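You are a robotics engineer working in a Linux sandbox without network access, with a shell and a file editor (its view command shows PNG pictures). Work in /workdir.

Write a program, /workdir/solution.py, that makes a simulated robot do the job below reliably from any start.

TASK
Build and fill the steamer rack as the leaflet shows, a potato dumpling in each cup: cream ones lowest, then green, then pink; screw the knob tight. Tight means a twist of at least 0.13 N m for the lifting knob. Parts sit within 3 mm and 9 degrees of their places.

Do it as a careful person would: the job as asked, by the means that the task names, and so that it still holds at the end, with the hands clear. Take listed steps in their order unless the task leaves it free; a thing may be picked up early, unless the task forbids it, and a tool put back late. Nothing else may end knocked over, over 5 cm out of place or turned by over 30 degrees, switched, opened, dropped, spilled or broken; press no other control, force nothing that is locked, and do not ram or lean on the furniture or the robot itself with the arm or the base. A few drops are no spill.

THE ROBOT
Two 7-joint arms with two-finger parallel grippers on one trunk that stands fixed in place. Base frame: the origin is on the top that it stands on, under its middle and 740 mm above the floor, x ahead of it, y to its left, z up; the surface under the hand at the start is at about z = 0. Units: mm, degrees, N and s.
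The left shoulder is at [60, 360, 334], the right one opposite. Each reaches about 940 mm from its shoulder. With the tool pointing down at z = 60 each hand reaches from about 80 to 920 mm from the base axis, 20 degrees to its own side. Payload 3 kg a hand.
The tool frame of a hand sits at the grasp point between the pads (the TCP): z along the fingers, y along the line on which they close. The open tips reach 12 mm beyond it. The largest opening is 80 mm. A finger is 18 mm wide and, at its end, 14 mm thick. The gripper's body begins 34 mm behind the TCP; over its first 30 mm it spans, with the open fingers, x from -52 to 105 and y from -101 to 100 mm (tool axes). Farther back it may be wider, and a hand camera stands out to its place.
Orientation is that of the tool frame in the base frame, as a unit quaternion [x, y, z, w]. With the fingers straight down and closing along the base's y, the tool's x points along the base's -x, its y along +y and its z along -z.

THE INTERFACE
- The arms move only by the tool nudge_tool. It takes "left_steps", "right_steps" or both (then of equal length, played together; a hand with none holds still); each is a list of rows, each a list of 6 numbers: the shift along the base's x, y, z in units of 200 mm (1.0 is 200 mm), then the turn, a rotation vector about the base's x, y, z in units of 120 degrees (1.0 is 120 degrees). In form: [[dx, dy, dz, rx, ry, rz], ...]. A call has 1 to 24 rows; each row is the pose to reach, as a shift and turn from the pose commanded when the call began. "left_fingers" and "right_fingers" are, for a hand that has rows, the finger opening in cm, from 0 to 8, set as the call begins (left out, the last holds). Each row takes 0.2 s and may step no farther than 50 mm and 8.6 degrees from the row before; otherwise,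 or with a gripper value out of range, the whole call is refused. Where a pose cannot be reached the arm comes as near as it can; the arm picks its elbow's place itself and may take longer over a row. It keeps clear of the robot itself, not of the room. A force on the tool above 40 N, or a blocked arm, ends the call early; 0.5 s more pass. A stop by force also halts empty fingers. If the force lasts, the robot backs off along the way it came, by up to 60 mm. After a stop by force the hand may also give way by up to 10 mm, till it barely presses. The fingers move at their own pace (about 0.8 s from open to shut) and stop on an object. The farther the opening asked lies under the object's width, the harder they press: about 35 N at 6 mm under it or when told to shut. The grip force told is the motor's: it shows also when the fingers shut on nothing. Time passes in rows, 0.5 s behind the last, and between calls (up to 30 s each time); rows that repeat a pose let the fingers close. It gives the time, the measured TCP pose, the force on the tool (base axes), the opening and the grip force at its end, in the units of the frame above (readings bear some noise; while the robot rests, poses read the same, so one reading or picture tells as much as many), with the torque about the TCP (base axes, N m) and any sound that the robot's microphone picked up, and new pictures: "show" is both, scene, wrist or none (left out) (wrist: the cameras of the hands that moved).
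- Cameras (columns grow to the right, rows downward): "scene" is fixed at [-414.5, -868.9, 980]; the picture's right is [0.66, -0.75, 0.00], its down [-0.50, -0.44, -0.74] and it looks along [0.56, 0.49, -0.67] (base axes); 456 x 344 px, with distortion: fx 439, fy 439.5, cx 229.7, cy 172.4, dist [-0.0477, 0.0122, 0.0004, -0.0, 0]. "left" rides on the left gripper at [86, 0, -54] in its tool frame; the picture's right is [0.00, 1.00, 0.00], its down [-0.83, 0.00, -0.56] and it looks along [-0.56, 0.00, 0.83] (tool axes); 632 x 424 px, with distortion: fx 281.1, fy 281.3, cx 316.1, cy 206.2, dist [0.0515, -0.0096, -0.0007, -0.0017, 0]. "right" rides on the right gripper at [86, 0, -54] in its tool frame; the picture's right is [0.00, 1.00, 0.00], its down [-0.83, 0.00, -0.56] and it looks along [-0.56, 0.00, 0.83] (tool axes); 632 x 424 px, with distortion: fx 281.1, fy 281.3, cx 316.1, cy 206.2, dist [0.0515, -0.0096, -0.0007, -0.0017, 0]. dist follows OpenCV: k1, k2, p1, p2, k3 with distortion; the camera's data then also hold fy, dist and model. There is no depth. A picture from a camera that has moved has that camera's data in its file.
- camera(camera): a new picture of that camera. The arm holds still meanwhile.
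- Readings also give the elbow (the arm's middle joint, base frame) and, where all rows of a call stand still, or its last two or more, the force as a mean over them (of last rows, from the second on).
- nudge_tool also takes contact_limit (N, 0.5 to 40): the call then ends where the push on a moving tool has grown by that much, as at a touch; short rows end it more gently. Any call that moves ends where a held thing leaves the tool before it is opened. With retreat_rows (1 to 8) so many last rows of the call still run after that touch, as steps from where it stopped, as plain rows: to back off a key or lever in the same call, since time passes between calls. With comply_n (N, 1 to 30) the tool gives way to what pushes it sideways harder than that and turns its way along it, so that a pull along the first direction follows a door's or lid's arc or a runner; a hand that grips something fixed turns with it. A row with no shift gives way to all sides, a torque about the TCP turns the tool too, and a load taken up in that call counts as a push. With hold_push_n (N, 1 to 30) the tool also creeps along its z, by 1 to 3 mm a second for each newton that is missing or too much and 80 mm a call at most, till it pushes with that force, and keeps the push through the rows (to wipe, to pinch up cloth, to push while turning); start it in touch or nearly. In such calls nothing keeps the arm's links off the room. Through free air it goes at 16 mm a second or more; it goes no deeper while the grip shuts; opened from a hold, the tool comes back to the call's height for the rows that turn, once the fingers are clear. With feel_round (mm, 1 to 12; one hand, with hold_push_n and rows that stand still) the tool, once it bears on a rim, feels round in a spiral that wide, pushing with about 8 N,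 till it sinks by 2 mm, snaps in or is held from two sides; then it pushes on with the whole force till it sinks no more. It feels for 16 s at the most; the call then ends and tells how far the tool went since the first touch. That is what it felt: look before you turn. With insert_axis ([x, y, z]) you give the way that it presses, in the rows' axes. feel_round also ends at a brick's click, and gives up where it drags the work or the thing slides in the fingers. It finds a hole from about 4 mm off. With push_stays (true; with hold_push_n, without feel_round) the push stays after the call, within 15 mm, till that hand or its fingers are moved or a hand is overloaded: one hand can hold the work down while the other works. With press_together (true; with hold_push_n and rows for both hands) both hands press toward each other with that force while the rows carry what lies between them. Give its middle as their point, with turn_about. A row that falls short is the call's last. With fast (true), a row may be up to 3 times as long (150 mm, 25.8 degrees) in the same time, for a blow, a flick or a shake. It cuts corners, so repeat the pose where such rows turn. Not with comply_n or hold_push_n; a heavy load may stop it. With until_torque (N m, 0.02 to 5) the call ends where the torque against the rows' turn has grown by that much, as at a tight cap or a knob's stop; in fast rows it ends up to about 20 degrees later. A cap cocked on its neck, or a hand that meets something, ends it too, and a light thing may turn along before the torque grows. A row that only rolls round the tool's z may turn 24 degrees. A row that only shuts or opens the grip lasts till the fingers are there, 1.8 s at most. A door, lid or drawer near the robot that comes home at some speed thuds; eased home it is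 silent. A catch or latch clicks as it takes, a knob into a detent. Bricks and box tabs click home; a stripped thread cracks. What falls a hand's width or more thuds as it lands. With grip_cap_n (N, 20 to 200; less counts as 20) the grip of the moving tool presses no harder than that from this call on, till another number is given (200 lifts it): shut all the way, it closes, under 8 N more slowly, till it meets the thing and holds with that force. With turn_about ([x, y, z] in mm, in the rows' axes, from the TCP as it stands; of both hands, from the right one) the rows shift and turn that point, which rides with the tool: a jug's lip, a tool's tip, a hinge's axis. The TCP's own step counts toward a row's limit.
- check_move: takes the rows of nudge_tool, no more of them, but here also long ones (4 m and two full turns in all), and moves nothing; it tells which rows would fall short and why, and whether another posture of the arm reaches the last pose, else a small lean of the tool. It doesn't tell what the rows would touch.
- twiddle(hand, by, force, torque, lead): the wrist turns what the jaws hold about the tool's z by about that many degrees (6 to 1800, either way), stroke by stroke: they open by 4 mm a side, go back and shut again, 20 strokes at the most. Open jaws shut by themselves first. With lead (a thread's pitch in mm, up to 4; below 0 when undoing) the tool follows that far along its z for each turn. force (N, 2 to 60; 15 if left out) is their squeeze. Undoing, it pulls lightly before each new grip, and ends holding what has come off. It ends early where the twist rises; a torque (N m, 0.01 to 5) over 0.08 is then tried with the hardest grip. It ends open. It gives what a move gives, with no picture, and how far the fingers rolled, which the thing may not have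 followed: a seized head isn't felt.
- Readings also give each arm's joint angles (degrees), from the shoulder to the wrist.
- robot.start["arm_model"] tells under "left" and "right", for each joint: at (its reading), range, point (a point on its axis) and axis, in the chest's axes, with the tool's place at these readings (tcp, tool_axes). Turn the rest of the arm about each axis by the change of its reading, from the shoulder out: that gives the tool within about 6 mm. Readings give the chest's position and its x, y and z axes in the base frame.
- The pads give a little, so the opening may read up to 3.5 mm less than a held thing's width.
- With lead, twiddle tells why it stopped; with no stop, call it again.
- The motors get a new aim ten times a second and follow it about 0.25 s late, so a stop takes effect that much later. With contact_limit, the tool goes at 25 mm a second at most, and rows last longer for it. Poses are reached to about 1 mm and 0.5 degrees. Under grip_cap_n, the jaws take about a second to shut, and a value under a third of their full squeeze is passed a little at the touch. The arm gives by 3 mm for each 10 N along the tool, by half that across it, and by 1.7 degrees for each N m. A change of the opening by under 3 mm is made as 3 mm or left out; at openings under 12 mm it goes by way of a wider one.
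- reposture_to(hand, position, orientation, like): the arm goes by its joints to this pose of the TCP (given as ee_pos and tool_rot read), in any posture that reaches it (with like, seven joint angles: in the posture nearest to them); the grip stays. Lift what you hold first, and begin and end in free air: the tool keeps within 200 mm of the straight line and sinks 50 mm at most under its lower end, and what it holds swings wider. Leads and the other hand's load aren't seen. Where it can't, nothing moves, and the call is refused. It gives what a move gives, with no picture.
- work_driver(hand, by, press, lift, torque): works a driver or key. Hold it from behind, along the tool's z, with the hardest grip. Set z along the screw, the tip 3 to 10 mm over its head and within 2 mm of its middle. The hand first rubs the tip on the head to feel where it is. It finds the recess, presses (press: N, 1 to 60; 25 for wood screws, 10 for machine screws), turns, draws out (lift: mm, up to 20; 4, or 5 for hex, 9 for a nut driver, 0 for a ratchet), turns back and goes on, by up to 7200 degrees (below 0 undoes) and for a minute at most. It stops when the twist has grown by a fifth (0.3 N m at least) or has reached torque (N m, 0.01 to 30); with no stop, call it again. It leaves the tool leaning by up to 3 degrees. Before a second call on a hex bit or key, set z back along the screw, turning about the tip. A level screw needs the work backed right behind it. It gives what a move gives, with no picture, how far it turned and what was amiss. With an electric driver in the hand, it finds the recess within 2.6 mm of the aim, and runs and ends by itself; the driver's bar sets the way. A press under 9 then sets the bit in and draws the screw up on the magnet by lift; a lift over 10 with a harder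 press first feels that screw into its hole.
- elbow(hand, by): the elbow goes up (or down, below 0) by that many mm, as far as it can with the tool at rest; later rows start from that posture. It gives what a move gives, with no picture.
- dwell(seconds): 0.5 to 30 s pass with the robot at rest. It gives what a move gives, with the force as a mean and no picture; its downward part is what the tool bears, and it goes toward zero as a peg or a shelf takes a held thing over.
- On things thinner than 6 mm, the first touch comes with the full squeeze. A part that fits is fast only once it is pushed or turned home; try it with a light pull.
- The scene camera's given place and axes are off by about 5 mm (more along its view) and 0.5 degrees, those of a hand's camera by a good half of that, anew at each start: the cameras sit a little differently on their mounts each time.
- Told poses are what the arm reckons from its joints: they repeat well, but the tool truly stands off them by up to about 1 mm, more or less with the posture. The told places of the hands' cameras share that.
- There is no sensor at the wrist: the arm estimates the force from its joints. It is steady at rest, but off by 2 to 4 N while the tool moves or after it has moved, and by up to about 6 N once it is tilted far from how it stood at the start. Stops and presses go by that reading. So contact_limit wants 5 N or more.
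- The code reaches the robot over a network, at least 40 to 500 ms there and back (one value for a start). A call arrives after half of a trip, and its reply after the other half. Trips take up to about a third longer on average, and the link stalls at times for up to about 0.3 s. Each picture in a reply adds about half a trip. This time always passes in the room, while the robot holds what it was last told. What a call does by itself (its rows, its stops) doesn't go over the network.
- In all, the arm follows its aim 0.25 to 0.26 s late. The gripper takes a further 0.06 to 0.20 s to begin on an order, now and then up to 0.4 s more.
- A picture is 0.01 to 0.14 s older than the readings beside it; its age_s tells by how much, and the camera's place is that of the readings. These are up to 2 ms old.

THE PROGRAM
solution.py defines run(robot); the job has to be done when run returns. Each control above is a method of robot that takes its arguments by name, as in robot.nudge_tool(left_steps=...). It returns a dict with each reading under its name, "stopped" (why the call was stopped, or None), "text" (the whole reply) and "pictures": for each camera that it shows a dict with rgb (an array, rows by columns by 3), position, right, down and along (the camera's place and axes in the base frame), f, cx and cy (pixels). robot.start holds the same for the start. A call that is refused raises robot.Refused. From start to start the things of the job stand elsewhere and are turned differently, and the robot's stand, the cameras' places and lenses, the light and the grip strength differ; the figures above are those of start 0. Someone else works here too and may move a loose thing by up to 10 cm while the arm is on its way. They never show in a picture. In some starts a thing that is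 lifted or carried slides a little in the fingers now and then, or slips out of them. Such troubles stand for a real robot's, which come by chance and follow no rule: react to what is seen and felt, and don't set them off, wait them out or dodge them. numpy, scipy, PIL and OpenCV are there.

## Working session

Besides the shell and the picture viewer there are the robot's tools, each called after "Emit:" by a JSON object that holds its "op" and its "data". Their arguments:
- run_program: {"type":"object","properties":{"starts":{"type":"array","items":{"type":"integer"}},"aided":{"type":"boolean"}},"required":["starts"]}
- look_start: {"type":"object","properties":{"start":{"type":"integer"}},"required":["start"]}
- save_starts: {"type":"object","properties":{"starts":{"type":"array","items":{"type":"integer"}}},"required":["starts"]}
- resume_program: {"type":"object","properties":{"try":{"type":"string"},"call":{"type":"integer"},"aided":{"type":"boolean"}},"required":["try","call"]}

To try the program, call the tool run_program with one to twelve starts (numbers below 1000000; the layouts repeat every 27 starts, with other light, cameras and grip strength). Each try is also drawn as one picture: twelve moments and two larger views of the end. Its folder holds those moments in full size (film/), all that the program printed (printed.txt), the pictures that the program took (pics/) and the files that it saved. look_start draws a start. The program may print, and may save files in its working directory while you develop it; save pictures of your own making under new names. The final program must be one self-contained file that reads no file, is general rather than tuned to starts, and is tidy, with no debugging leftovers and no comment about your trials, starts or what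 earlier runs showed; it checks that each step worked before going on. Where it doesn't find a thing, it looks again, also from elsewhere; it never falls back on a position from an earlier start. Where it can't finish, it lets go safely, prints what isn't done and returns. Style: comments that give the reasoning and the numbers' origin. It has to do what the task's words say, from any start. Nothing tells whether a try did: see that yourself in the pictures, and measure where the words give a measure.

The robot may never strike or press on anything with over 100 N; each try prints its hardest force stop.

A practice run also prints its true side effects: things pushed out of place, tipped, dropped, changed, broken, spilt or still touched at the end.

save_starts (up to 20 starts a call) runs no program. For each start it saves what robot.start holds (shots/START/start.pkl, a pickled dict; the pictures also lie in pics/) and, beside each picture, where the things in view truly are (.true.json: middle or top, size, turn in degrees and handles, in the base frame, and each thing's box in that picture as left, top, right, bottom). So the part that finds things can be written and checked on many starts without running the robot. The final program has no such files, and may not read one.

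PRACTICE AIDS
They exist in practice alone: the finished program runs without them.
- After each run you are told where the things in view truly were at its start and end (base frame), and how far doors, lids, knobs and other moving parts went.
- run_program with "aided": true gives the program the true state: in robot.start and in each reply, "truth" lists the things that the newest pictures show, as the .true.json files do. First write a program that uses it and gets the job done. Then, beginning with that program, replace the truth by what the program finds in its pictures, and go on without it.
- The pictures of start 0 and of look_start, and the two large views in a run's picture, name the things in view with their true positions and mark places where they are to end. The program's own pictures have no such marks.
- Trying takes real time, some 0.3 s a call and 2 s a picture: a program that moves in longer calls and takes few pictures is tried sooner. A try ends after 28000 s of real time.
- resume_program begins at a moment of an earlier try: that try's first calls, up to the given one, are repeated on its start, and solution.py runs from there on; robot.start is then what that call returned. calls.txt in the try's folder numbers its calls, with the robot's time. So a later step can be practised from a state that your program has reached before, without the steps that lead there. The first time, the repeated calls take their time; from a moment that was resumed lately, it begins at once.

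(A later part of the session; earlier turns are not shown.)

View /workdir/v/a.png

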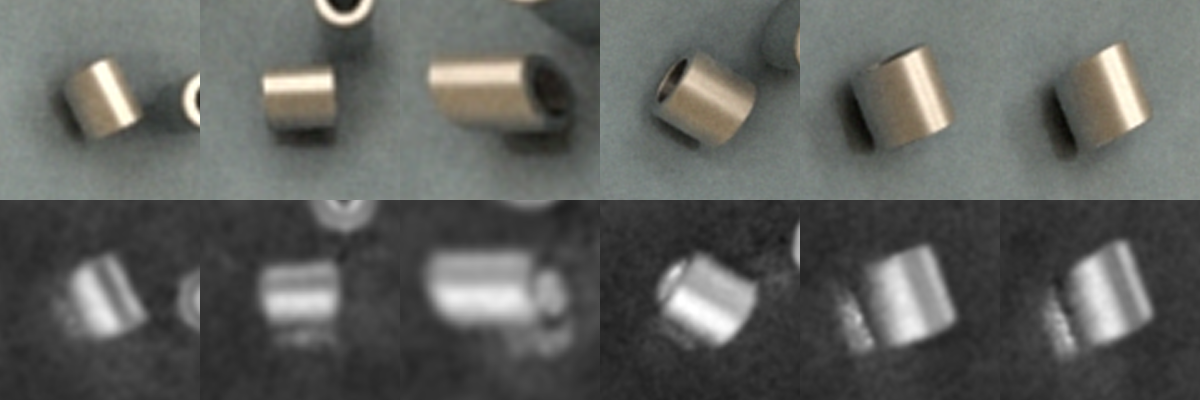

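```bash
cd /workdir; wc -l src/*.py; cat src/10_base.py src/20_view.py
```

```text
   96 src/10_base.py
  102 src/20_view.py
  537 src/30_find.py
  152 src/40_room.py
  157 src/50_hand.py
  114 src/60_parts.py
  730 src/70_job.py
 1888 total
"""Builds and fills the dumpling steamer as its leaflet shows.

The leaflet's order: foot; three times a tray, then a spacer tube and four dumplings
(cream, green, pink); lid; knob. The right arm does the work and finds everything
with its hand camera, which it first calibrates on the perforations of a tray.
The post is taller than the fingers are long, so the hand leans away from it and
can lower each part right down to its seat.

Units are mm, degrees and N. A pose is [x, y, z, yaw, pitch, roll] of the TCP. With
all angles 0 the fingers point down and the camera is on the side of -x; with a
negative pitch the hand leans away from the camera's side, which puts the camera on top.
"""
import re
from itertools import combinations, islice, permutations, product

import cv2
import numpy as np
from scipy.optimize import least_squares
from scipy.spatial import cKDTree
from scipy.spatial.transform import Rotation

# The parts, as measured in calibrated close-up pictures.
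FOOT_R, FOOT_RIM, COLLAR_TOP = 68.0, 11.0, 24.0
POST_HALF, POST_SHOULDER, POST_TOP, STUD_FACE_R = 5.0, 174.0, 189.0, 2.0
TRAY_R, PLATE, HUB_R, HUB_TOP, HOLE_HALF = 76.0, 3.0, 12.5, 18.0, 5.5
CUP_AT, CUP_R, CUP_TOP, DOT_Z = 47.4, 25.0, 13.5, 3.3
TUBE_R, TUBE_BORE, TUBE_H = 11.25, 7.5, 28.0
LID_R, LID_TOP = 60.0, 12.0
KNOB_R, KNOB_H, NECK_R, KNOB_SEAT, THREAD_PITCH = 17.5, 28.0, 10.0, 175.6, 1.0
DUMPLING_R, DUMPLING_H, BOARD_TOP = 20.0, 29.0, 10.0
STOREY = HUB_TOP + TUBE_H
COLOURS = ("cream", "green", "pink")
STACK = ["tray", "tube"] * 3 + ["lid", "knob"]

UP = np.array([0.0, 0.0, 1.0])
FINGERS_DOWN = np.diag([-1.0, 1.0, -1.0])


class Trouble(Exception):
    """A step did not work out; the caller looks again and has another go."""


def heading(angle):
    """Level unit vector(s) at this angle from the base's x."""
    a = np.radians(angle)
    return np.stack([np.cos(a), np.sin(a), np.zeros_like(a)], -1)


def bearing(v):
    return np.degrees(np.arctan2(v[..., 1], v[..., 0]))


def wrap(angle, period=360.0):
    return (angle + period / 2) % period - period / 2


def at_height(p, z):
    return np.array([p[0], p[1], z], float)


def apart(a, b):
    """Level distance."""
    return np.hypot(a[0] - b[0], a[1] - b[1])


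def spin(yaw):
    return Rotation.from_euler("z", yaw, degrees=True).as_matrix()


def turned(vector):
    return Rotation.from_rotvec(vector, degrees=True).as_matrix()


def pose(p, yaw, pitch, roll=0.0):
    return np.array([p[0], p[1], p[2], yaw, pitch, roll], float)


def lifted(q, dz):
    return q + [0, 0, dz, 0, 0, 0]


def axes_of(q):
    """The tool's axes (columns) at the pose(s) q."""
    angles = np.asarray(q)[..., 3:6] * [1, -1, 1]
    return Rotation.from_euler("ZYX", angles, degrees=True).as_matrix() @ FINGERS_DOWN


def pose_from(p, axes, yaw_near):
    yaw, pitch, roll = Rotation.from_matrix(axes @ FINGERS_DOWN).as_euler("ZYX", degrees=True)
    return pose(p, yaw_near + wrap(yaw - yaw_near), -pitch, roll)


def ring(radius, z, count):
    return radius * heading(np.arange(count) * 360.0 / count) + z * UP


# ---------------------------------------------------------------- pictures

def camera_axes(picture):
    told = np.column_stack([picture["right"], picture["down"], picture["along"]])
    return Rotation.from_matrix(told).as_matrix()


def blur(image, sigma):
    return cv2.GaussianBlur(image, None, sigma)


def disc_kernel(diameter):
    size = int(diameter) // 2 * 2 + 1
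    return cv2.getStructuringElement(cv2.MORPH_ELLIPSE, (size, size))


def look_up(image, uv, outside=np.nan):
    """The image's values at pixel positions of any shape."""
    flat = uv.reshape(-1, uv.shape[-2] if uv.ndim > 1 else 1, 2).astype(np.float32)
    values = cv2.remap(image, flat[..., 0], flat[..., 1], cv2.INTER_LINEAR,
                       borderValue=(outside,) * 3)
    return values.reshape(uv.shape[:-1] + image.shape[2:])


class View:
    """A hand camera's picture, with the camera's place corrected by `mount`
    (a shift and a turn in the camera's own axes)."""

    def __init__(self, picture, mount, tool_in_camera, opening):
        self.K = np.array([[picture["f"], 0, picture["cx"]],
                           [0, picture["fy"], picture["cy"]], [0, 0, 1]])
        self.dist = np.array(picture["dist"], float)
        self.told = np.array(picture["position"], float), camera_axes(picture)
        self.tcp = self.told[0] + self.told[1] @ tool_in_camera[0]
        self.tool_axes = self.told[1] @ tool_in_camera[1]
        self.remount(mount)
        # In logarithms, shade and colour cast are mere offsets.
        self.log = np.log(picture["rgb"].astype(np.float32) + 6)
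        self.grey = self.log.mean(2)
        # Blur leaves an edge in its place only in the plain values.
        self.light = picture["rgb"].astype(np.float32).mean(2)
        self.free = self._past_fingers(opening)

    def remount(self, mount):
        self.eye = self.told[0] + self.told[1] @ mount[:3]
        self.axes = self.told[1] @ turned(mount[3:])

    def project(self, points):
        c = (np.asarray(points, float) - self.eye) @ self.axes
        depth = np.maximum(c[..., 2], 1.0)
        x, y = np.clip(c[..., 0] / depth, -2, 2), np.clip(c[..., 1] / depth, -2, 2)
        k1, k2, p1, p2, k3 = self.dist
        r2 = x * x + y * y
        gain = 1 + r2 * (k1 + r2 * (k2 + r2 * k3))
        xd = x * gain + 2 * p1 * x * y + p2 * (r2 + 2 * x * x)
        yd = y * gain + p1 * (r2 + 2 * y * y) + 2 * p2 * x * y
        return np.stack([xd, yd], -1) * np.diag(self.K)[:2] + self.K[:2, 2]

    def rays(self, uv):
        """Unit directions of sight through these pixels."""
        n = cv2.undistortPoints(np.asarray(uv, float).reshape(-1, 1, 2), self.K, self.dist)[:, 0]
        d = np.column_stack([n, np.ones(len(n))]) @ self.axes.T
        return d / np.linalg.norm(d, axis=1, keepdims=True)

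    def on_level(self, uv, z):
        d = self.rays(uv)
        return self.eye + d * (z - self.eye[2]) / np.minimum(d[:, 2:], -1e-3)

    def sees(self, points):
        """Which of the points lie in the picture and not behind a finger."""
        return look_up(self.free, self.project(points), 0) > 0.99

    def flat(self, image, centre, half, step, axes=np.eye(3)):
        """The image redrawn on a square of a plane, and the plane's point for each pixel."""
        a = np.arange(-half, half + step / 2, step)
        points = centre + a[:, None, None] * axes[:, 0] + a[None, :, None] * axes[:, 1]
        return look_up(image, self.project(points)), points

    def _past_fingers(self, opening):
        free = np.ones(self.grey.shape, np.float32)
        for low, high in finger_boxes(opening):
            corners = box_corners(low - 2, high + 2) @ self.tool_axes.T + self.tcp
            cv2.fillConvexPoly(free, cv2.convexHull(self.project(corners).astype(np.int32)), 0)
        return free

    def tints(self, table):
        """Per pixel: warmth (red over blue) and greenness, both counted from the table's."""
        return tints_of(blur(self.log, 1.0)) - table


def tints_of(log):
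    r, g, b = log[..., 0], log[..., 1], log[..., 2]
    return np.stack([r - b, g - (r + b) / 2], -1)


def table_tint(view):
    """The table's colour: the commonest one in a view from high above."""
    tints = tints_of(blur(view.log, 2.0))[view.free > 0][::7]
    bluer = tints[tints[:, 0] <= np.percentile(tints[:, 0], 55)]
    return np.median(bluer, axis=0)
```

```bash
cd /workdir; cat src/30_find.py
```

```text
# ---------------------------------------------------------------- finding things
# Tints counted from the table's blue: steel has a warmth of 0.15 to 0.4, wood and
# dumplings over 0.5. Greenness is about -0.04 for wood, 0 for steel, 0.09 for cream,
# 0.47 for green and -0.43 for pink dumplings.

def on_table(point):
    """Whether this lies ahead of the robot's bases and between the side walls."""
    return 60 < point[0] < 720 and -780 < point[1] < 420


def not_table(view, table):
    """1 where a pixel shows anything but the table; NaN behind the fingers."""
    warmth = view.tints(table)[..., 0]
    glare = view.log.min(2) > np.log(235)
    return np.where(view.free > 0, (warmth > 0.1) | glare, np.nan).astype(np.float32)


def ring_mean(image, inner, outer):
    """Mean of the known pixels in a ring round each pixel, and the share that is known."""
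    r = np.hypot(*(np.indices((2 * int(outer) + 3,) * 2) - int(outer) - 1))
    kernel = ((r >= inner) & (r <= outer)).astype(np.float32)
    kernel /= kernel.sum()
    known = cv2.filter2D(np.isfinite(image).astype(np.float32), -1, kernel,
                         borderType=cv2.BORDER_CONSTANT)
    total = cv2.filter2D(np.nan_to_num(image), -1, kernel, borderType=cv2.BORDER_CONSTANT)
    return total / np.maximum(known, 1e-3), known


def peaks(score, least, spacing):
    """Rows and columns of the local maxima over `least`, the best first."""
    score = np.nan_to_num(score, nan=-9).astype(np.float32)
    tops = np.argwhere((score >= cv2.dilate(score, np.ones((5, 5)))) & (score > least))
    kept = []
    for top in sorted(tops, key=lambda t: -score[tuple(t)]):
        if all(np.hypot(*(top - k)) > spacing for k in kept):
            kept.append(top)
    return [tuple(k) for k in kept]


def vertex(before, at, after):
    """Where the parabola through three samples peaks, from the middle one."""
    return np.clip((before - after) / np.minimum(2 * (before - 2 * at + after), -1e-9), -1, 1)


def below_camera(view, z):
    """Middle and half width of the square at height z that the picture covers best."""
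    middle = view.on_level(view.K[:2, 2], z)[0]
    return middle, min(1.1 * np.linalg.norm(middle - view.eye), 480)


def edge_points(view, image, points, normals, reach):
    """Slides each point along its normal to where the image rises most steeply.
    Returns the moved points of those that met an edge."""
    steps = np.linspace(-reach, reach, 41)
    line = points[:, None] + steps[:, None] * normals[:, None]
    values = cv2.GaussianBlur(look_up(image, view.project(line)), (7, 1), 1.2)
    rise = np.nan_to_num(np.gradient(values, axis=1))
    rows, k = np.arange(len(points)), rise[:, 1:-1].argmax(1) + 1
    best = rise[rows, k]
    shift = steps[k] + vertex(rise[rows, k - 1], best, rise[rows, k + 1]) * reach / 20
    met = view.sees(line).all(1) & (best > 0.3 * np.median(best)) & (abs(shift) < 0.9 * reach)
    return (points + shift[:, None] * normals)[met], met


def fit_circle(view, image, centre, radius, reach):
    """The level circle near the given one across which the image rises outwards:
    its centre, its radius and the share of its outline that agrees."""
    normals = ring(1, 0, 72)
    centre, share = np.array(centre, float), 0.0
    for span in (reach, reach * 0.6):
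        found, _ = edge_points(view, image, centre + radius * normals, normals, span)
        if len(found) < 18:
            return centre, radius, 0.0
        fit = least_squares(lambda x: np.hypot(*(found[:, :2] - x[:2]).T) - x[2],
                            [*centre[:2], radius], loss="cauchy", f_scale=reach / 12)
        centre[:2], radius = fit.x[:2], fit.x[2]
        share = np.sum(abs(fit.fun) < reach / 5) / len(normals)
    return centre, radius, share


def find_discs(view, table, kinds, least=0.62):
    """Discs against the table's blue. `kinds` maps a name to the radius and height of its
    rim; the result lists (name, centre), the clearest first."""
    step, found = 1.5, []
    steel = not_table(view, table) * (view.tints(table)[..., 0] < 0.55)
    for name, (radius, z) in kinds.items():
        flat, points = view.flat(steel, *below_camera(view, z), step)
        inner, known = ring_mean(flat, (radius - 5) / step, radius / step)
        outer, _ = ring_mean(flat, (radius + 2.5) / step, (radius + 7) / step)
        score = np.where(known > 0.7, inner - outer, 0)
        found += [(score[k], name, points[k]) for k in peaks(score, least, 60 / step)]
    kept = []
    for _, name, centre in sorted(found, key=lambda disc: -disc[0]):
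        if all(apart(centre, other) > 50 for _, other in kept):
            kept.append((name, centre))
    return kept


def colour_masks(tints):
    warmth, green = tints[..., 0], tints[..., 1]
    return {"cream": (warmth > 0.48) & (green > 0.025) & (green < 0.22),
            "green": (warmth > 0.4) & (green > 0.22), "pink": (warmth > 0.4) & (green < -0.22)}


def find_dumplings(view, table, support=None):
    """Colour and middle of the underside of each dumpling. Unless `support` tells the height
    that they lie on, it is the table's where that shows round them, and else the board's."""
    tints, solid, found = view.tints(table), not_table(view, table), []
    for colour, mask in colour_masks(tints).items():
        mask = cv2.morphologyEx((mask & (view.free > 0)).astype(np.uint8), cv2.MORPH_OPEN,
                                disc_kernel(7))
        depth = cv2.distanceTransform(mask, cv2.DIST_L2, 5)
        for row, column in peaks(depth, 5, 10):
            z = support
            if z is None:
                around = [column, row] + ring(1.45 * depth[row, column], 0, 36)[:, :2]
                z = 0.0 if np.sum(look_up(solid, around) < 0.5) > 14 else BOARD_TOP
            guess = view.on_level([column, row], z + DUMPLING_H / 2)[0]
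            radius = depth[row, column] * np.linalg.norm(guess - view.eye) / view.K[0, 0]
            if (10 < radius < 30 and on_table(guess)
                    and all(apart(guess, other) > 15 for _, other in found)):
                middle = fit_dumpling(view, tints, guess, colour)
                if middle is not None and all(apart(middle, other) > 15 for _, other in found):
                    found.append((colour, at_height(middle, z)))
    return found


def fit_dumpling(view, tints, guess, colour):
    """The middle of a dumpling of this colour near the guess and at its height, or None.
    Stretched in z it is a ball, which the rays through its outline touch."""
    stretch, middle = np.array([1, 1, 2 * DUMPLING_R / DUMPLING_H]), guess

    def misses(x, rays):
        to_middle = (at_height(x, guess[2]) - view.eye) * stretch
        return np.linalg.norm(np.cross(rays, to_middle), axis=1) - x[2]

    for reach in (9.0, 5.0, 3.5):
        core = np.median(look_up(tints, view.project(middle + ring(7, 0, 12)), 0), axis=0)
        # Neither shade nor a neighbour's reflection has quite the colour of its core.
        unlike = cv2.magnitude(tints[..., 0] - float(core[0]), 3 * (tints[..., 1] - float(core[1])))
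        across = np.linalg.svd([(middle - view.eye) * stretch])[2][1:]
        normals = ring(1, 0, 48)[:, :2] @ across / stretch
        outline, _ = edge_points(view, unlike, middle + (DUMPLING_R - 0.5) * normals, normals, reach)
        if len(outline) < 10 or not colour_masks(core)[colour]:
            return None
        rays = (outline - view.eye) * stretch
        fit = least_squares(misses, [*middle[:2], DUMPLING_R], loss="cauchy", f_scale=reach / 7,
                            args=[rays / np.linalg.norm(rays, axis=1, keepdims=True)])
        middle = at_height(fit.x, guess[2])
    beyond = look_up(unlike, view.project(middle + 1.2 * (outline - middle)))
    is_round = np.sum((abs(fit.fun) < 1.3) & (beyond > 0.17)) > max(0.55 * len(outline), 11)
    return middle if is_round and 0.8 < fit.x[2] / DUMPLING_R < 1.15 else None


def find_tubes(view, middle, half):
    """Centres of tube ends that face up in this level square: a dark bore in a bright ring."""
    grey, points = view.flat(np.where(view.free > 0, view.grey, np.nan), middle, half, 1.0)
    bore, known = ring_mean(grey, 0, 4.5)
    smooth = blur(grey, 0.8)
    rim = np.sort([np.roll(smooth, np.round(d[:2]).astype(int), (0, 1))
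                   for d in ring(9.3, 0, 16)], axis=0)[1]
    found = []
    for k in peaks(np.where(known > 0.95, rim - bore, 0), 0.4, 15):
        centre, radius, share = fit_circle(view, view.light, points[k], TUBE_BORE, 3.0)
        if share > 0.7 and abs(radius - TUBE_BORE) < 1.3:
            found.append(centre)
    return found


def fit_tube(view, top):
    """Middle of a standing tube's upper end within 6 mm of this point, or None."""
    end, clearness = fit_rings(view, top, (TUBE_BORE, TUBE_R), 6)
    bore, wall = (look_up(view.grey, view.project(end + ring(r, 0, 24))) for r in (4.5, 9.4))
    say('   rings', end - top, clearness, np.percentile(wall, 20) - np.median(bore))
    if clearness < 1.5 or np.percentile(wall, 20) - np.median(bore) < 0.2:
        return None
    return view.on_level(view.project(end), top[2])[0]


def tube_shows(view, top, way):
    """Whether the post passes through a tube's end at this point. Seen from the side `way`,
    square to a face of the post, the bore shows as a dark gap right and left of it."""
    contrasts = []
    for side in heading(way + np.array([90, -90])):
        grey = look_up(view.grey, view.project(top + np.arange(4.5, 11.1, 0.25)[:, None] * side))
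        contrasts.append(grey[-11:].max() - grey[:12].min())
    return min(contrasts) > 0.45


def find_knobs(view, table):
    """Centres of the tops of black, knob-sized lumps with the bare table round them."""
    step = 1.5
    square = (*below_camera(view, KNOB_H - 5), step)
    grey, points = view.flat(np.where(view.free > 0, view.grey, np.nan), *square)
    solid, _ = view.flat(not_table(view, table), *square)
    warmth, _ = view.flat(view.tints(table)[..., 0], *square)
    core, known = ring_mean(grey, 0, 13 / step)
    spread = np.sqrt(abs(ring_mean(grey ** 2, 0, 13 / step)[0] - core ** 2))
    around, known_around = ring_mean(grey, 26 / step, 32 / step)
    likely = ((known > 0.95) & (known_around > 0.5) & (spread < 0.3)
              & (ring_mean(solid, 26 / step, 32 / step)[0] < 0.5)
              & (ring_mean(solid, 0, 13 / step)[0] > 0.6)
              & (ring_mean(warmth, 0, 13 / step)[0] < 0.45))
    found = []
    for k in peaks(np.where(likely, around - core, 0), 0.45, 30 / step):
        centre, radius, share = fit_circle(view, view.grey, at_height(points[k], KNOB_H - 1),
                                           KNOB_R, 7.0)
        if share > 0.5 and abs(radius - KNOB_R) < 3:
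            found.append(centre)
    return found


def fit_neck(view, guess):
    """Middle of the knob's underside, from the arc of its round, black neck that faces
    a slanting camera; or None."""
    normals = heading(bearing(view.eye - guess) + np.linspace(-32, 32, 17))
    found, _ = edge_points(view, view.grey, guess + NECK_R * normals, normals, 6.0)
    if len(found) < 11:
        return None
    fit = least_squares(lambda x: np.hypot(*(found[:, :2] - x).T) - NECK_R, guess[:2],
                        loss="cauchy", f_scale=0.2)
    middle = at_height(fit.x, guess[2])
    inside, outside = (np.median(look_up(view.grey, view.project(middle + r * normals)))
                       for r in (NECK_R - 2, NECK_R + 3))
    return middle if np.median(abs(fit.fun)) < 0.3 and outside - inside > 0.25 else None


def knob_gap(view, post):
    """How far the knob stands above its seat, or None if there is none on the stud. Seen from
    the side, its black head overhangs the neck and stands out against the bright lid."""
    offsets = np.outer([1, -1], np.linspace(13, 15, 5)).reshape(-1, 1)
    seated = at_height(post, KNOB_SEAT + 7.5) + offsets * heading(bearing(view.eye - post) + 90)
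    found, _ = edge_points(view, view.grey, seated + 3 * UP, np.tile(-UP, (10, 1)), 10.0)
    if len(found) < 8:
        return None
    above, below = (np.median(look_up(view.grey, view.project(found + dz * UP))) for dz in (4, -4))
    say('   gap', found[:, 2] - seated[0, 2], below - above)
    return found[:, 2].mean() - seated[0, 2] if below - above > 0.5 else None


def find_leaflet(views, table):
    """Middle, backward direction and half width of the leaflet's lower edge, or None.
    It is the first long stretch of paper that is met on the way out from the robot."""
    step, middle = 3.0, np.array([500.0, -200.0, 0.0])
    flats = [view.flat(not_table(view, table), middle, 480, step) for view in views]
    votes, points = np.array([flat for flat, _ in flats]), flats[0][1]
    paper = np.nansum(votes, 0) > 0.99 * np.isfinite(votes).sum(0)
    unseen = np.isnan(votes).all(0)
    # No part is as much as 200 mm long.
    wide = cv2.morphologyEx((paper | unseen).astype(np.uint8), cv2.MORPH_OPEN,
                            np.ones((9, int(200 / step))), borderValue=0) & paper
    wide[points[..., 0] < middle[0]] = 0
    columns = np.flatnonzero(wide.any(0))
    edge = points[wide.argmax(0)[columns], columns]
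    best = None
    for angle in np.arange(-30, 30.1, 0.5) if len(edge) else ():
        depth = edge @ heading(angle)
        agree = abs(depth - depth[:, None]) < 4
        on_line = agree[agree.sum(1).argmax()]
        if best is None or on_line.sum() > len(best[1]):
            best = heading(angle), edge[on_line]
    if best is None or len(best[1]) < 120 / step:
        return None
    # Its ends are where the table shows again behind that line.
    back, edge = best
    along, inside = np.arange(-600, 600, 5.0), edge[len(edge) // 2]
    probes = inside + 25 * back + along[:, None] * np.cross(UP, back)
    bare = np.any([look_up(not_table(view, table), view.project(probes)) < 0.5 for view in views], 0)
    ends = along[bare & (along < 0)].max(initial=-600), along[bare & (along > 0)].min(initial=600)
    return inside + np.mean(ends) * np.cross(UP, back), back, np.ptp(ends) / 2


CUPS = CUP_AT * heading(np.arange(4) * 90.0 + 45)
CUP_DOTS = np.vstack([[0, 0, 0], ring(8.0, 0, 4), ring(15.2, 0, 12)])
TRAY_DOTS = (CUPS[:, None] + CUP_DOTS).reshape(-1, 3) + DOT_Z * UP


def find_dots(view, origin, axes):
    """The perforations round a tray's guessed pose, as points in the plane of its dots."""
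    step = 0.4
    grey, points = view.flat(view.grey, origin + axes[:, 2] * DOT_Z, 100, step, axes)
    smooth = blur(grey, 1.0 / step)
    xx, yy, xy = (cv2.Sobel(smooth, -1, *order, scale=0.25 / step ** 2)
                  for order in ((2, 0), (0, 2), (1, 1)))
    # A dot curves up in every direction; an edge or a groove does not.
    dip = np.nan_to_num((xx + yy) / 2 - np.hypot((xx - yy) / 2, xy))
    top = (dip >= cv2.dilate(dip, np.ones((9, 9)))) & (dip > 0.03)
    i, j = np.nonzero(top[1:-1, 1:-1])
    i, j = i + 1, j + 1
    bowl = np.nan_to_num(xx + yy)
    di = vertex(bowl[i - 1, j], bowl[i, j], bowl[i + 1, j])
    dj = vertex(bowl[i, j - 1], bowl[i, j], bowl[i, j + 1])
    dots = points[i, j] + step * (di[:, None] * axes[:, 0] + dj[:, None] * axes[:, 1])
    return dots[view.sees(dots)] if len(dots) else dots


def cup_centres(dots):
    """The dots that have four others evenly round them and a ring of more beyond."""
    if len(dots) < 17:
        return np.zeros((0, 3))
    distance, index = cKDTree(dots).query(dots, 17)
    inner = distance[:, 1:5].mean(1)
    lopsided = np.linalg.norm(dots[index[:, 1:5]].mean(1) - dots, axis=1)
    outer = (abs(distance[:, 5:] / inner[:, None] - 1.9) < 0.25).sum(1)
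    return dots[(abs(inner - 8) < 2) & (lopsided < 0.7) & (outer >= 8)
                & (np.ptp(distance[:, 1:5], axis=1) < 2)]


class TrayFit:
    """A tray's pose (the middle of its underside and its axes) from its perforations."""

    def __init__(self, origin, axes):
        self.origin, self.axes = np.array(origin, float), axes
        self.model = self.pixels = np.zeros((0, 3))

    @property
    def yaw(self):
        return bearing(self.axes[:, 0])

    @property
    def tilt(self):
        return np.degrees(np.arccos(min(self.axes[2, 2], 1.0)))

    def solve(self, view, model, pixels, level=False):
        def placed(x):
            return self.origin + x[:3], turned(x[3:]) @ self.axes

        def misses(x):
            origin, axes = placed(x)
            stay = x[[2, 3, 4]] * (3.0 if level else 0.02)
            return np.r_[(view.project(model @ axes.T + origin) - pixels).ravel(), stay]

        self.origin, self.axes = placed(least_squares(misses, np.zeros(6), loss="soft_l1",
                                                      f_scale=0.5).x)

    def refine(self, view, level=False):
        """From a pose that is right within 3 mm; tells how many dots agree."""
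        for tolerance in (3.2, 1.5, 0.7):
            dots = find_dots(view, self.origin, self.axes)
            if len(dots) < 10:
                return 0
            distance, index = cKDTree(dots).query(TRAY_DOTS @ self.axes.T + self.origin)
            near = distance < tolerance
            if near.sum() < 10:
                return 0
            self.model, self.pixels = TRAY_DOTS[near], view.project(dots[index[near]])
            self.solve(view, self.model, self.pixels, level)
        return len(self.model)


def fit_tray(view, origin, axes, cups=3):
    """The tray within some 20 mm and 20 degrees of tilt of this pose, or None.
    At least so many empty cups have to show; fewer than two leave it level."""
    centres = cup_centres(find_dots(view, origin, axes))
    local = (centres - origin) @ axes
    keep = abs(np.hypot(local[:, 0], local[:, 1]) - CUP_AT) < 24
    centres, local = centres[keep], local[keep]
    if not cups <= len(centres) <= 4:
        return None
    # Neighbouring cups lie along the tray's axes; the tray looks the same every 90 degrees.
    ways = [bearing(a - b) + 45 * (apart(a, b) > 80) for a, b in combinations(local, 2)]
    ways = np.radians(ways or [bearing(local[0]) + 45])
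    turn = np.angle(np.sum(np.exp(4j * ways)), deg=True) / 4
    which = cKDTree(CUPS @ spin(turn).T).query(local)[1]
    if len(set(which)) < len(which):
        return None
    axes = axes @ spin(turn)
    tray = TrayFit(np.mean(centres - (CUPS[which] + DOT_Z * UP) @ axes.T, axis=0), axes)
    if len(centres) > 1:
        tray.solve(view, CUPS[which] + DOT_Z * UP, view.project(centres))
    return tray if tray.refine(view, level=len(centres) < 2) >= 12 * cups else None


def calibrate(views, trays, mount):
    """The camera's mount that makes several views of one tray on the table agree."""
    first = trays[0]
    quarters = [np.round((t.yaw - first.yaw) / 90) * 90 for t in trays]

    def misses(x):
        out = []
        for k, (view, tray) in enumerate(zip(views, trays)):
            # The arm's own pose is good to some 0.3 mm and 0.05 degrees from view to view.
            slack = x[10 + 6 * k:16 + 6 * k]
            view.remount(x[:6] + slack)
            points = tray.model @ spin(x[9] + quarters[k]).T + x[6:9]
            out += [(view.project(points) - tray.pixels).ravel() / 0.2,
                    slack / [0.3, 0.3, 0.3, 0.05, 0.05, 0.05]]
        return np.concatenate(out + [[x[8] / 0.5]])

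    start = np.r_[mount, first.origin[:2], 0, first.yaw, np.zeros(6 * len(views))]
    fit = least_squares(misses, start, loss="soft_l1")
    for view in views:
        view.remount(fit.x[:6])
    return fit.x[:6], np.abs(fit.x[10:].reshape(-1, 6)[:, :3]).max()


def fit_square(views, centre, outlines, play):
    """Centre and yaw of concentric level squares, given as (half side, height), whose edges
    show best within `play` of this point; and how much they stand out from other yaws."""
    step, half = 0.1, 12.0
    sides = np.repeat(np.arange(4) * 90.0, 9)
    along = np.tile(np.linspace(-0.85, 0.85, 9), 4)[:, None]
    slopes = [(size, np.dstack(np.gradient(blur(np.nan_to_num(
        view.flat(view.light, at_height(centre, z), half, step)[0]), 2.0))))
              for size, z in outlines for view in views]

    def strength(shifts, yaw):
        normals, total = heading(yaw + sides)[:, :2], 0
        for size, slope in slopes:
            edge = size * (normals + along * heading(yaw + sides + 90)[:, :2])
            at = (shifts[:, None] + edge + half) / step
            across = (look_up(slope, at[..., ::-1], 0) * normals).sum(-1)
            rooted = np.sign(across) * np.sqrt(abs(across))
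            total = total + abs(rooted.reshape(len(shifts), 4, -1).mean(2)).sum(1)
        return total

    grid = np.stack(np.meshgrid(*[np.linspace(-1, 1, 9)] * 2), -1).reshape(-1, 2)
    shift, yaws, typical = np.zeros(2), np.arange(0, 90, 2.0), None
    for span in (play, play / 4):
        scores = np.array([strength(shift + span * grid, yaw) for yaw in yaws])
        turn, place = np.unravel_index(scores.argmax(), scores.shape)
        shift, yaw = shift + span * grid[place], yaws[turn]
        typical, yaws = typical or np.median(scores.max(1)), yaw + np.arange(-3, 3.1, 0.2)
    return centre + at_height(shift, 0), yaw, scores.max() / typical


def fit_rings(view, centre, radii, play):
    """Centre of concentric level circles whose edges show best within `play` of this point,
    whatever lies behind them; and how much they stand out. Their size tells their height."""
    step = max(radii) / 80
    half = 1.2 * max(radii) + play
    flat = blur(np.nan_to_num(view.flat(view.log, centre, half, step)[0]), 1.5)
    slopes, normals = np.gradient(flat, axis=(0, 1)), ring(1, 0, 60)[:, :2]

    def strength(shifts, size):
        total = 0
        for radius in radii:
            at = (shifts[:, None] + size * radius * normals + half)[..., ::-1] / step
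            across = sum(look_up(slopes[k], at, 0) * normals[:, k, None] for k in (0, 1))
            total = total + np.sqrt(np.linalg.norm(across, axis=2)).mean(1)
        return total

    grid = np.stack(np.meshgrid(*[np.linspace(-1, 1, 21)] * 2), -1).reshape(-1, 2)
    shift, size, typical = np.zeros(2), 1.0, None
    for span, growth in ((play, 0.08), (play / 8, 0.02)):
        sizes = size + growth * np.linspace(-1, 1, 11)
        scores = np.array([strength(shift + span * grid, s) for s in sizes])
        which, place = np.unravel_index(scores.argmax(), scores.shape)
        shift, size, typical = shift + span * grid[place], sizes[which], typical or np.median(scores)
    return view.eye + (centre + at_height(shift, 0) - view.eye) / size, scores.max() / typical


def fit_hole(view, centre):
    """Centre and yaw of the dark square hole near this point of a hub's top, or None."""
    grey, points = view.flat(view.grey, centre, 26, 0.4)
    inner, outer = ring_mean(grey, 0, 5 / 0.4)[0], ring_mean(grey, 8.5 / 0.4, 11.5 / 0.4)[0]
    for k in peaks(outer - inner, 0.3, 20)[:2]:
        place, yaw, clearness = fit_square([view], points[k], [(HOLE_HALF, centre[2])], 2.4)
        if clearness > 1.15:
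            return place, yaw
    return None


def find_studs(view, guess, reach):
    """Where the stud's face may be, within reach of the guess: a light disc in a dark chamfer."""
    step = 0.2
    grey, points = view.flat(view.grey, at_height(guess, POST_TOP), reach + 3, step)
    face, known = ring_mean(grey, 0, 1.5 / step)
    smooth = blur(grey, 1.0)
    chamfer = np.sort([np.roll(smooth, np.round(d[:2] / step).astype(int), (0, 1))
                       for d in ring(2.45, 0, 16)], axis=0)[10]
    found = []
    for k in peaks(np.where(known > 0.95, face - chamfer, 0), 0.03, 3 / step)[:8]:
        centre, radius, share = fit_circle(view, -view.light, points[k], STUD_FACE_R, 0.9)
        if share > 0.5 and abs(radius - STUD_FACE_R) < 0.4 and apart(centre, guess) < reach:
            found.append(centre)
    return found


def post_edges(yaw, lowest):
    """The edges of the post's top as pairs of ends. The square's chamfer is 1.4 mm wide and
    2.5 mm high; long edges come in halves, since what lies behind them may change."""
    squares = [ring(half * np.sqrt(2), z, 4) @ spin(yaw + 45).T for half, z in (
        (POST_HALF, lowest), (POST_HALF, POST_SHOULDER - 1), (POST_HALF - 1.4, POST_SHOULDER + 1.5))]
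    long = [squares[:2]] + [(square, np.roll(square, 1, 0)) for square in squares[1:]]
    halves = [(end, (a + b) / 2) for a, b in long for end in (a, b)]
    face = ring(STUD_FACE_R, POST_TOP, 8)
    return np.vstack([np.stack(pair, 1)
                      for pair in halves + [squares[1:], (face, np.roll(face, 1, 0))]])


def post_strength(view, centres, yaws, lowest):
    """For each yaw and centre, how well the post's edges show."""
    du, dv = np.gradient(blur(view.log, 1.0), axis=(1, 0))
    scores = []
    for yaw in yaws:
        edges = post_edges(yaw, lowest)
        middles, eye = edges.mean(1), view.eye - centres.mean(0)
        sight = (middles + np.linspace(0.02, 0.5, 49)[:, None, None] * (eye - middles)) @ spin(yaw)
        x, y, z = np.moveaxis(abs(sight), 2, 0)
        hidden = (((np.maximum(x, y) < POST_HALF - 0.2) & (z < POST_SHOULDER - 1))
                  | ((np.hypot(x, y) < 3.3) & (z < POST_TOP - 1))).any(0)
        a, b = np.moveaxis(view.project(centres[:, None, None] + edges[~hidden]), 2, 0)
        way = (b - a) / np.linalg.norm(b - a, axis=2, keepdims=True)
        across = np.mean([look_up(du, uv, 0) * way[..., 1:] - look_up(dv, uv, 0) * way[..., :1]
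                          for uv in np.linspace(a, b, 11)[1::2]], axis=0)
        scores.append(np.sqrt(np.linalg.norm(across, axis=2)).mean(1))
    return np.array(scores)


def fit_post(views, guess, seat):
    """Place and yaw of the post within 8 mm of the guess, from views of its top from several
    sides, or None. Only the true post is seen in the same place from two of them."""
    centre, yaws = at_height(guess, 0), np.arange(0, 90, 5.0)
    for span, count in ((8.0, 33), (0.5, 11)):
        steps = np.linspace(-span, span, count)
        centres = centre + np.stack(np.meshgrid(steps, steps, [0]), -1).reshape(-1, 3)
        scores = np.array([post_strength(view, centres, yaws, max(seat + 2, 140)) for view in views])
        turn, place = np.unravel_index(scores.sum(0).argmax(), scores.shape[1:])
        centre, yaw = centres[place], yaws[turn]
        alone = np.linalg.norm(centres[scores[:, turn].argmax(1)] - centre, axis=1)
        if np.sum(alone < 0.8) < 2:
            return None
        yaws = yaw + np.arange(-3, 3.1, 0.5)
    # The long, clear edges that face a camera give the truest yaw.
    along = np.linspace(-3.6, 3.6, 15)
    for _ in range(2):
        slants = []
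        for view, side in product(views, yaw + np.arange(4) * 90):
            if abs(wrap(bearing(view.eye - centre) - side)) < 68:
                edge = (at_height(centre, POST_SHOULDER - 1) + (POST_HALF - 0.1) * heading(side)
                        + along[:, None] * heading(side + 90))
                found, met = edge_points(view, -view.light, edge, heading(np.full(15, side)), 0.9)
                if met.sum() > 11:
                    slants.append(-np.polyfit(along[met], (found - centre) @ heading(side), 1)[0])
        yaw += np.degrees(np.median(slants)) if slants else 0
    return centre, yaw
```

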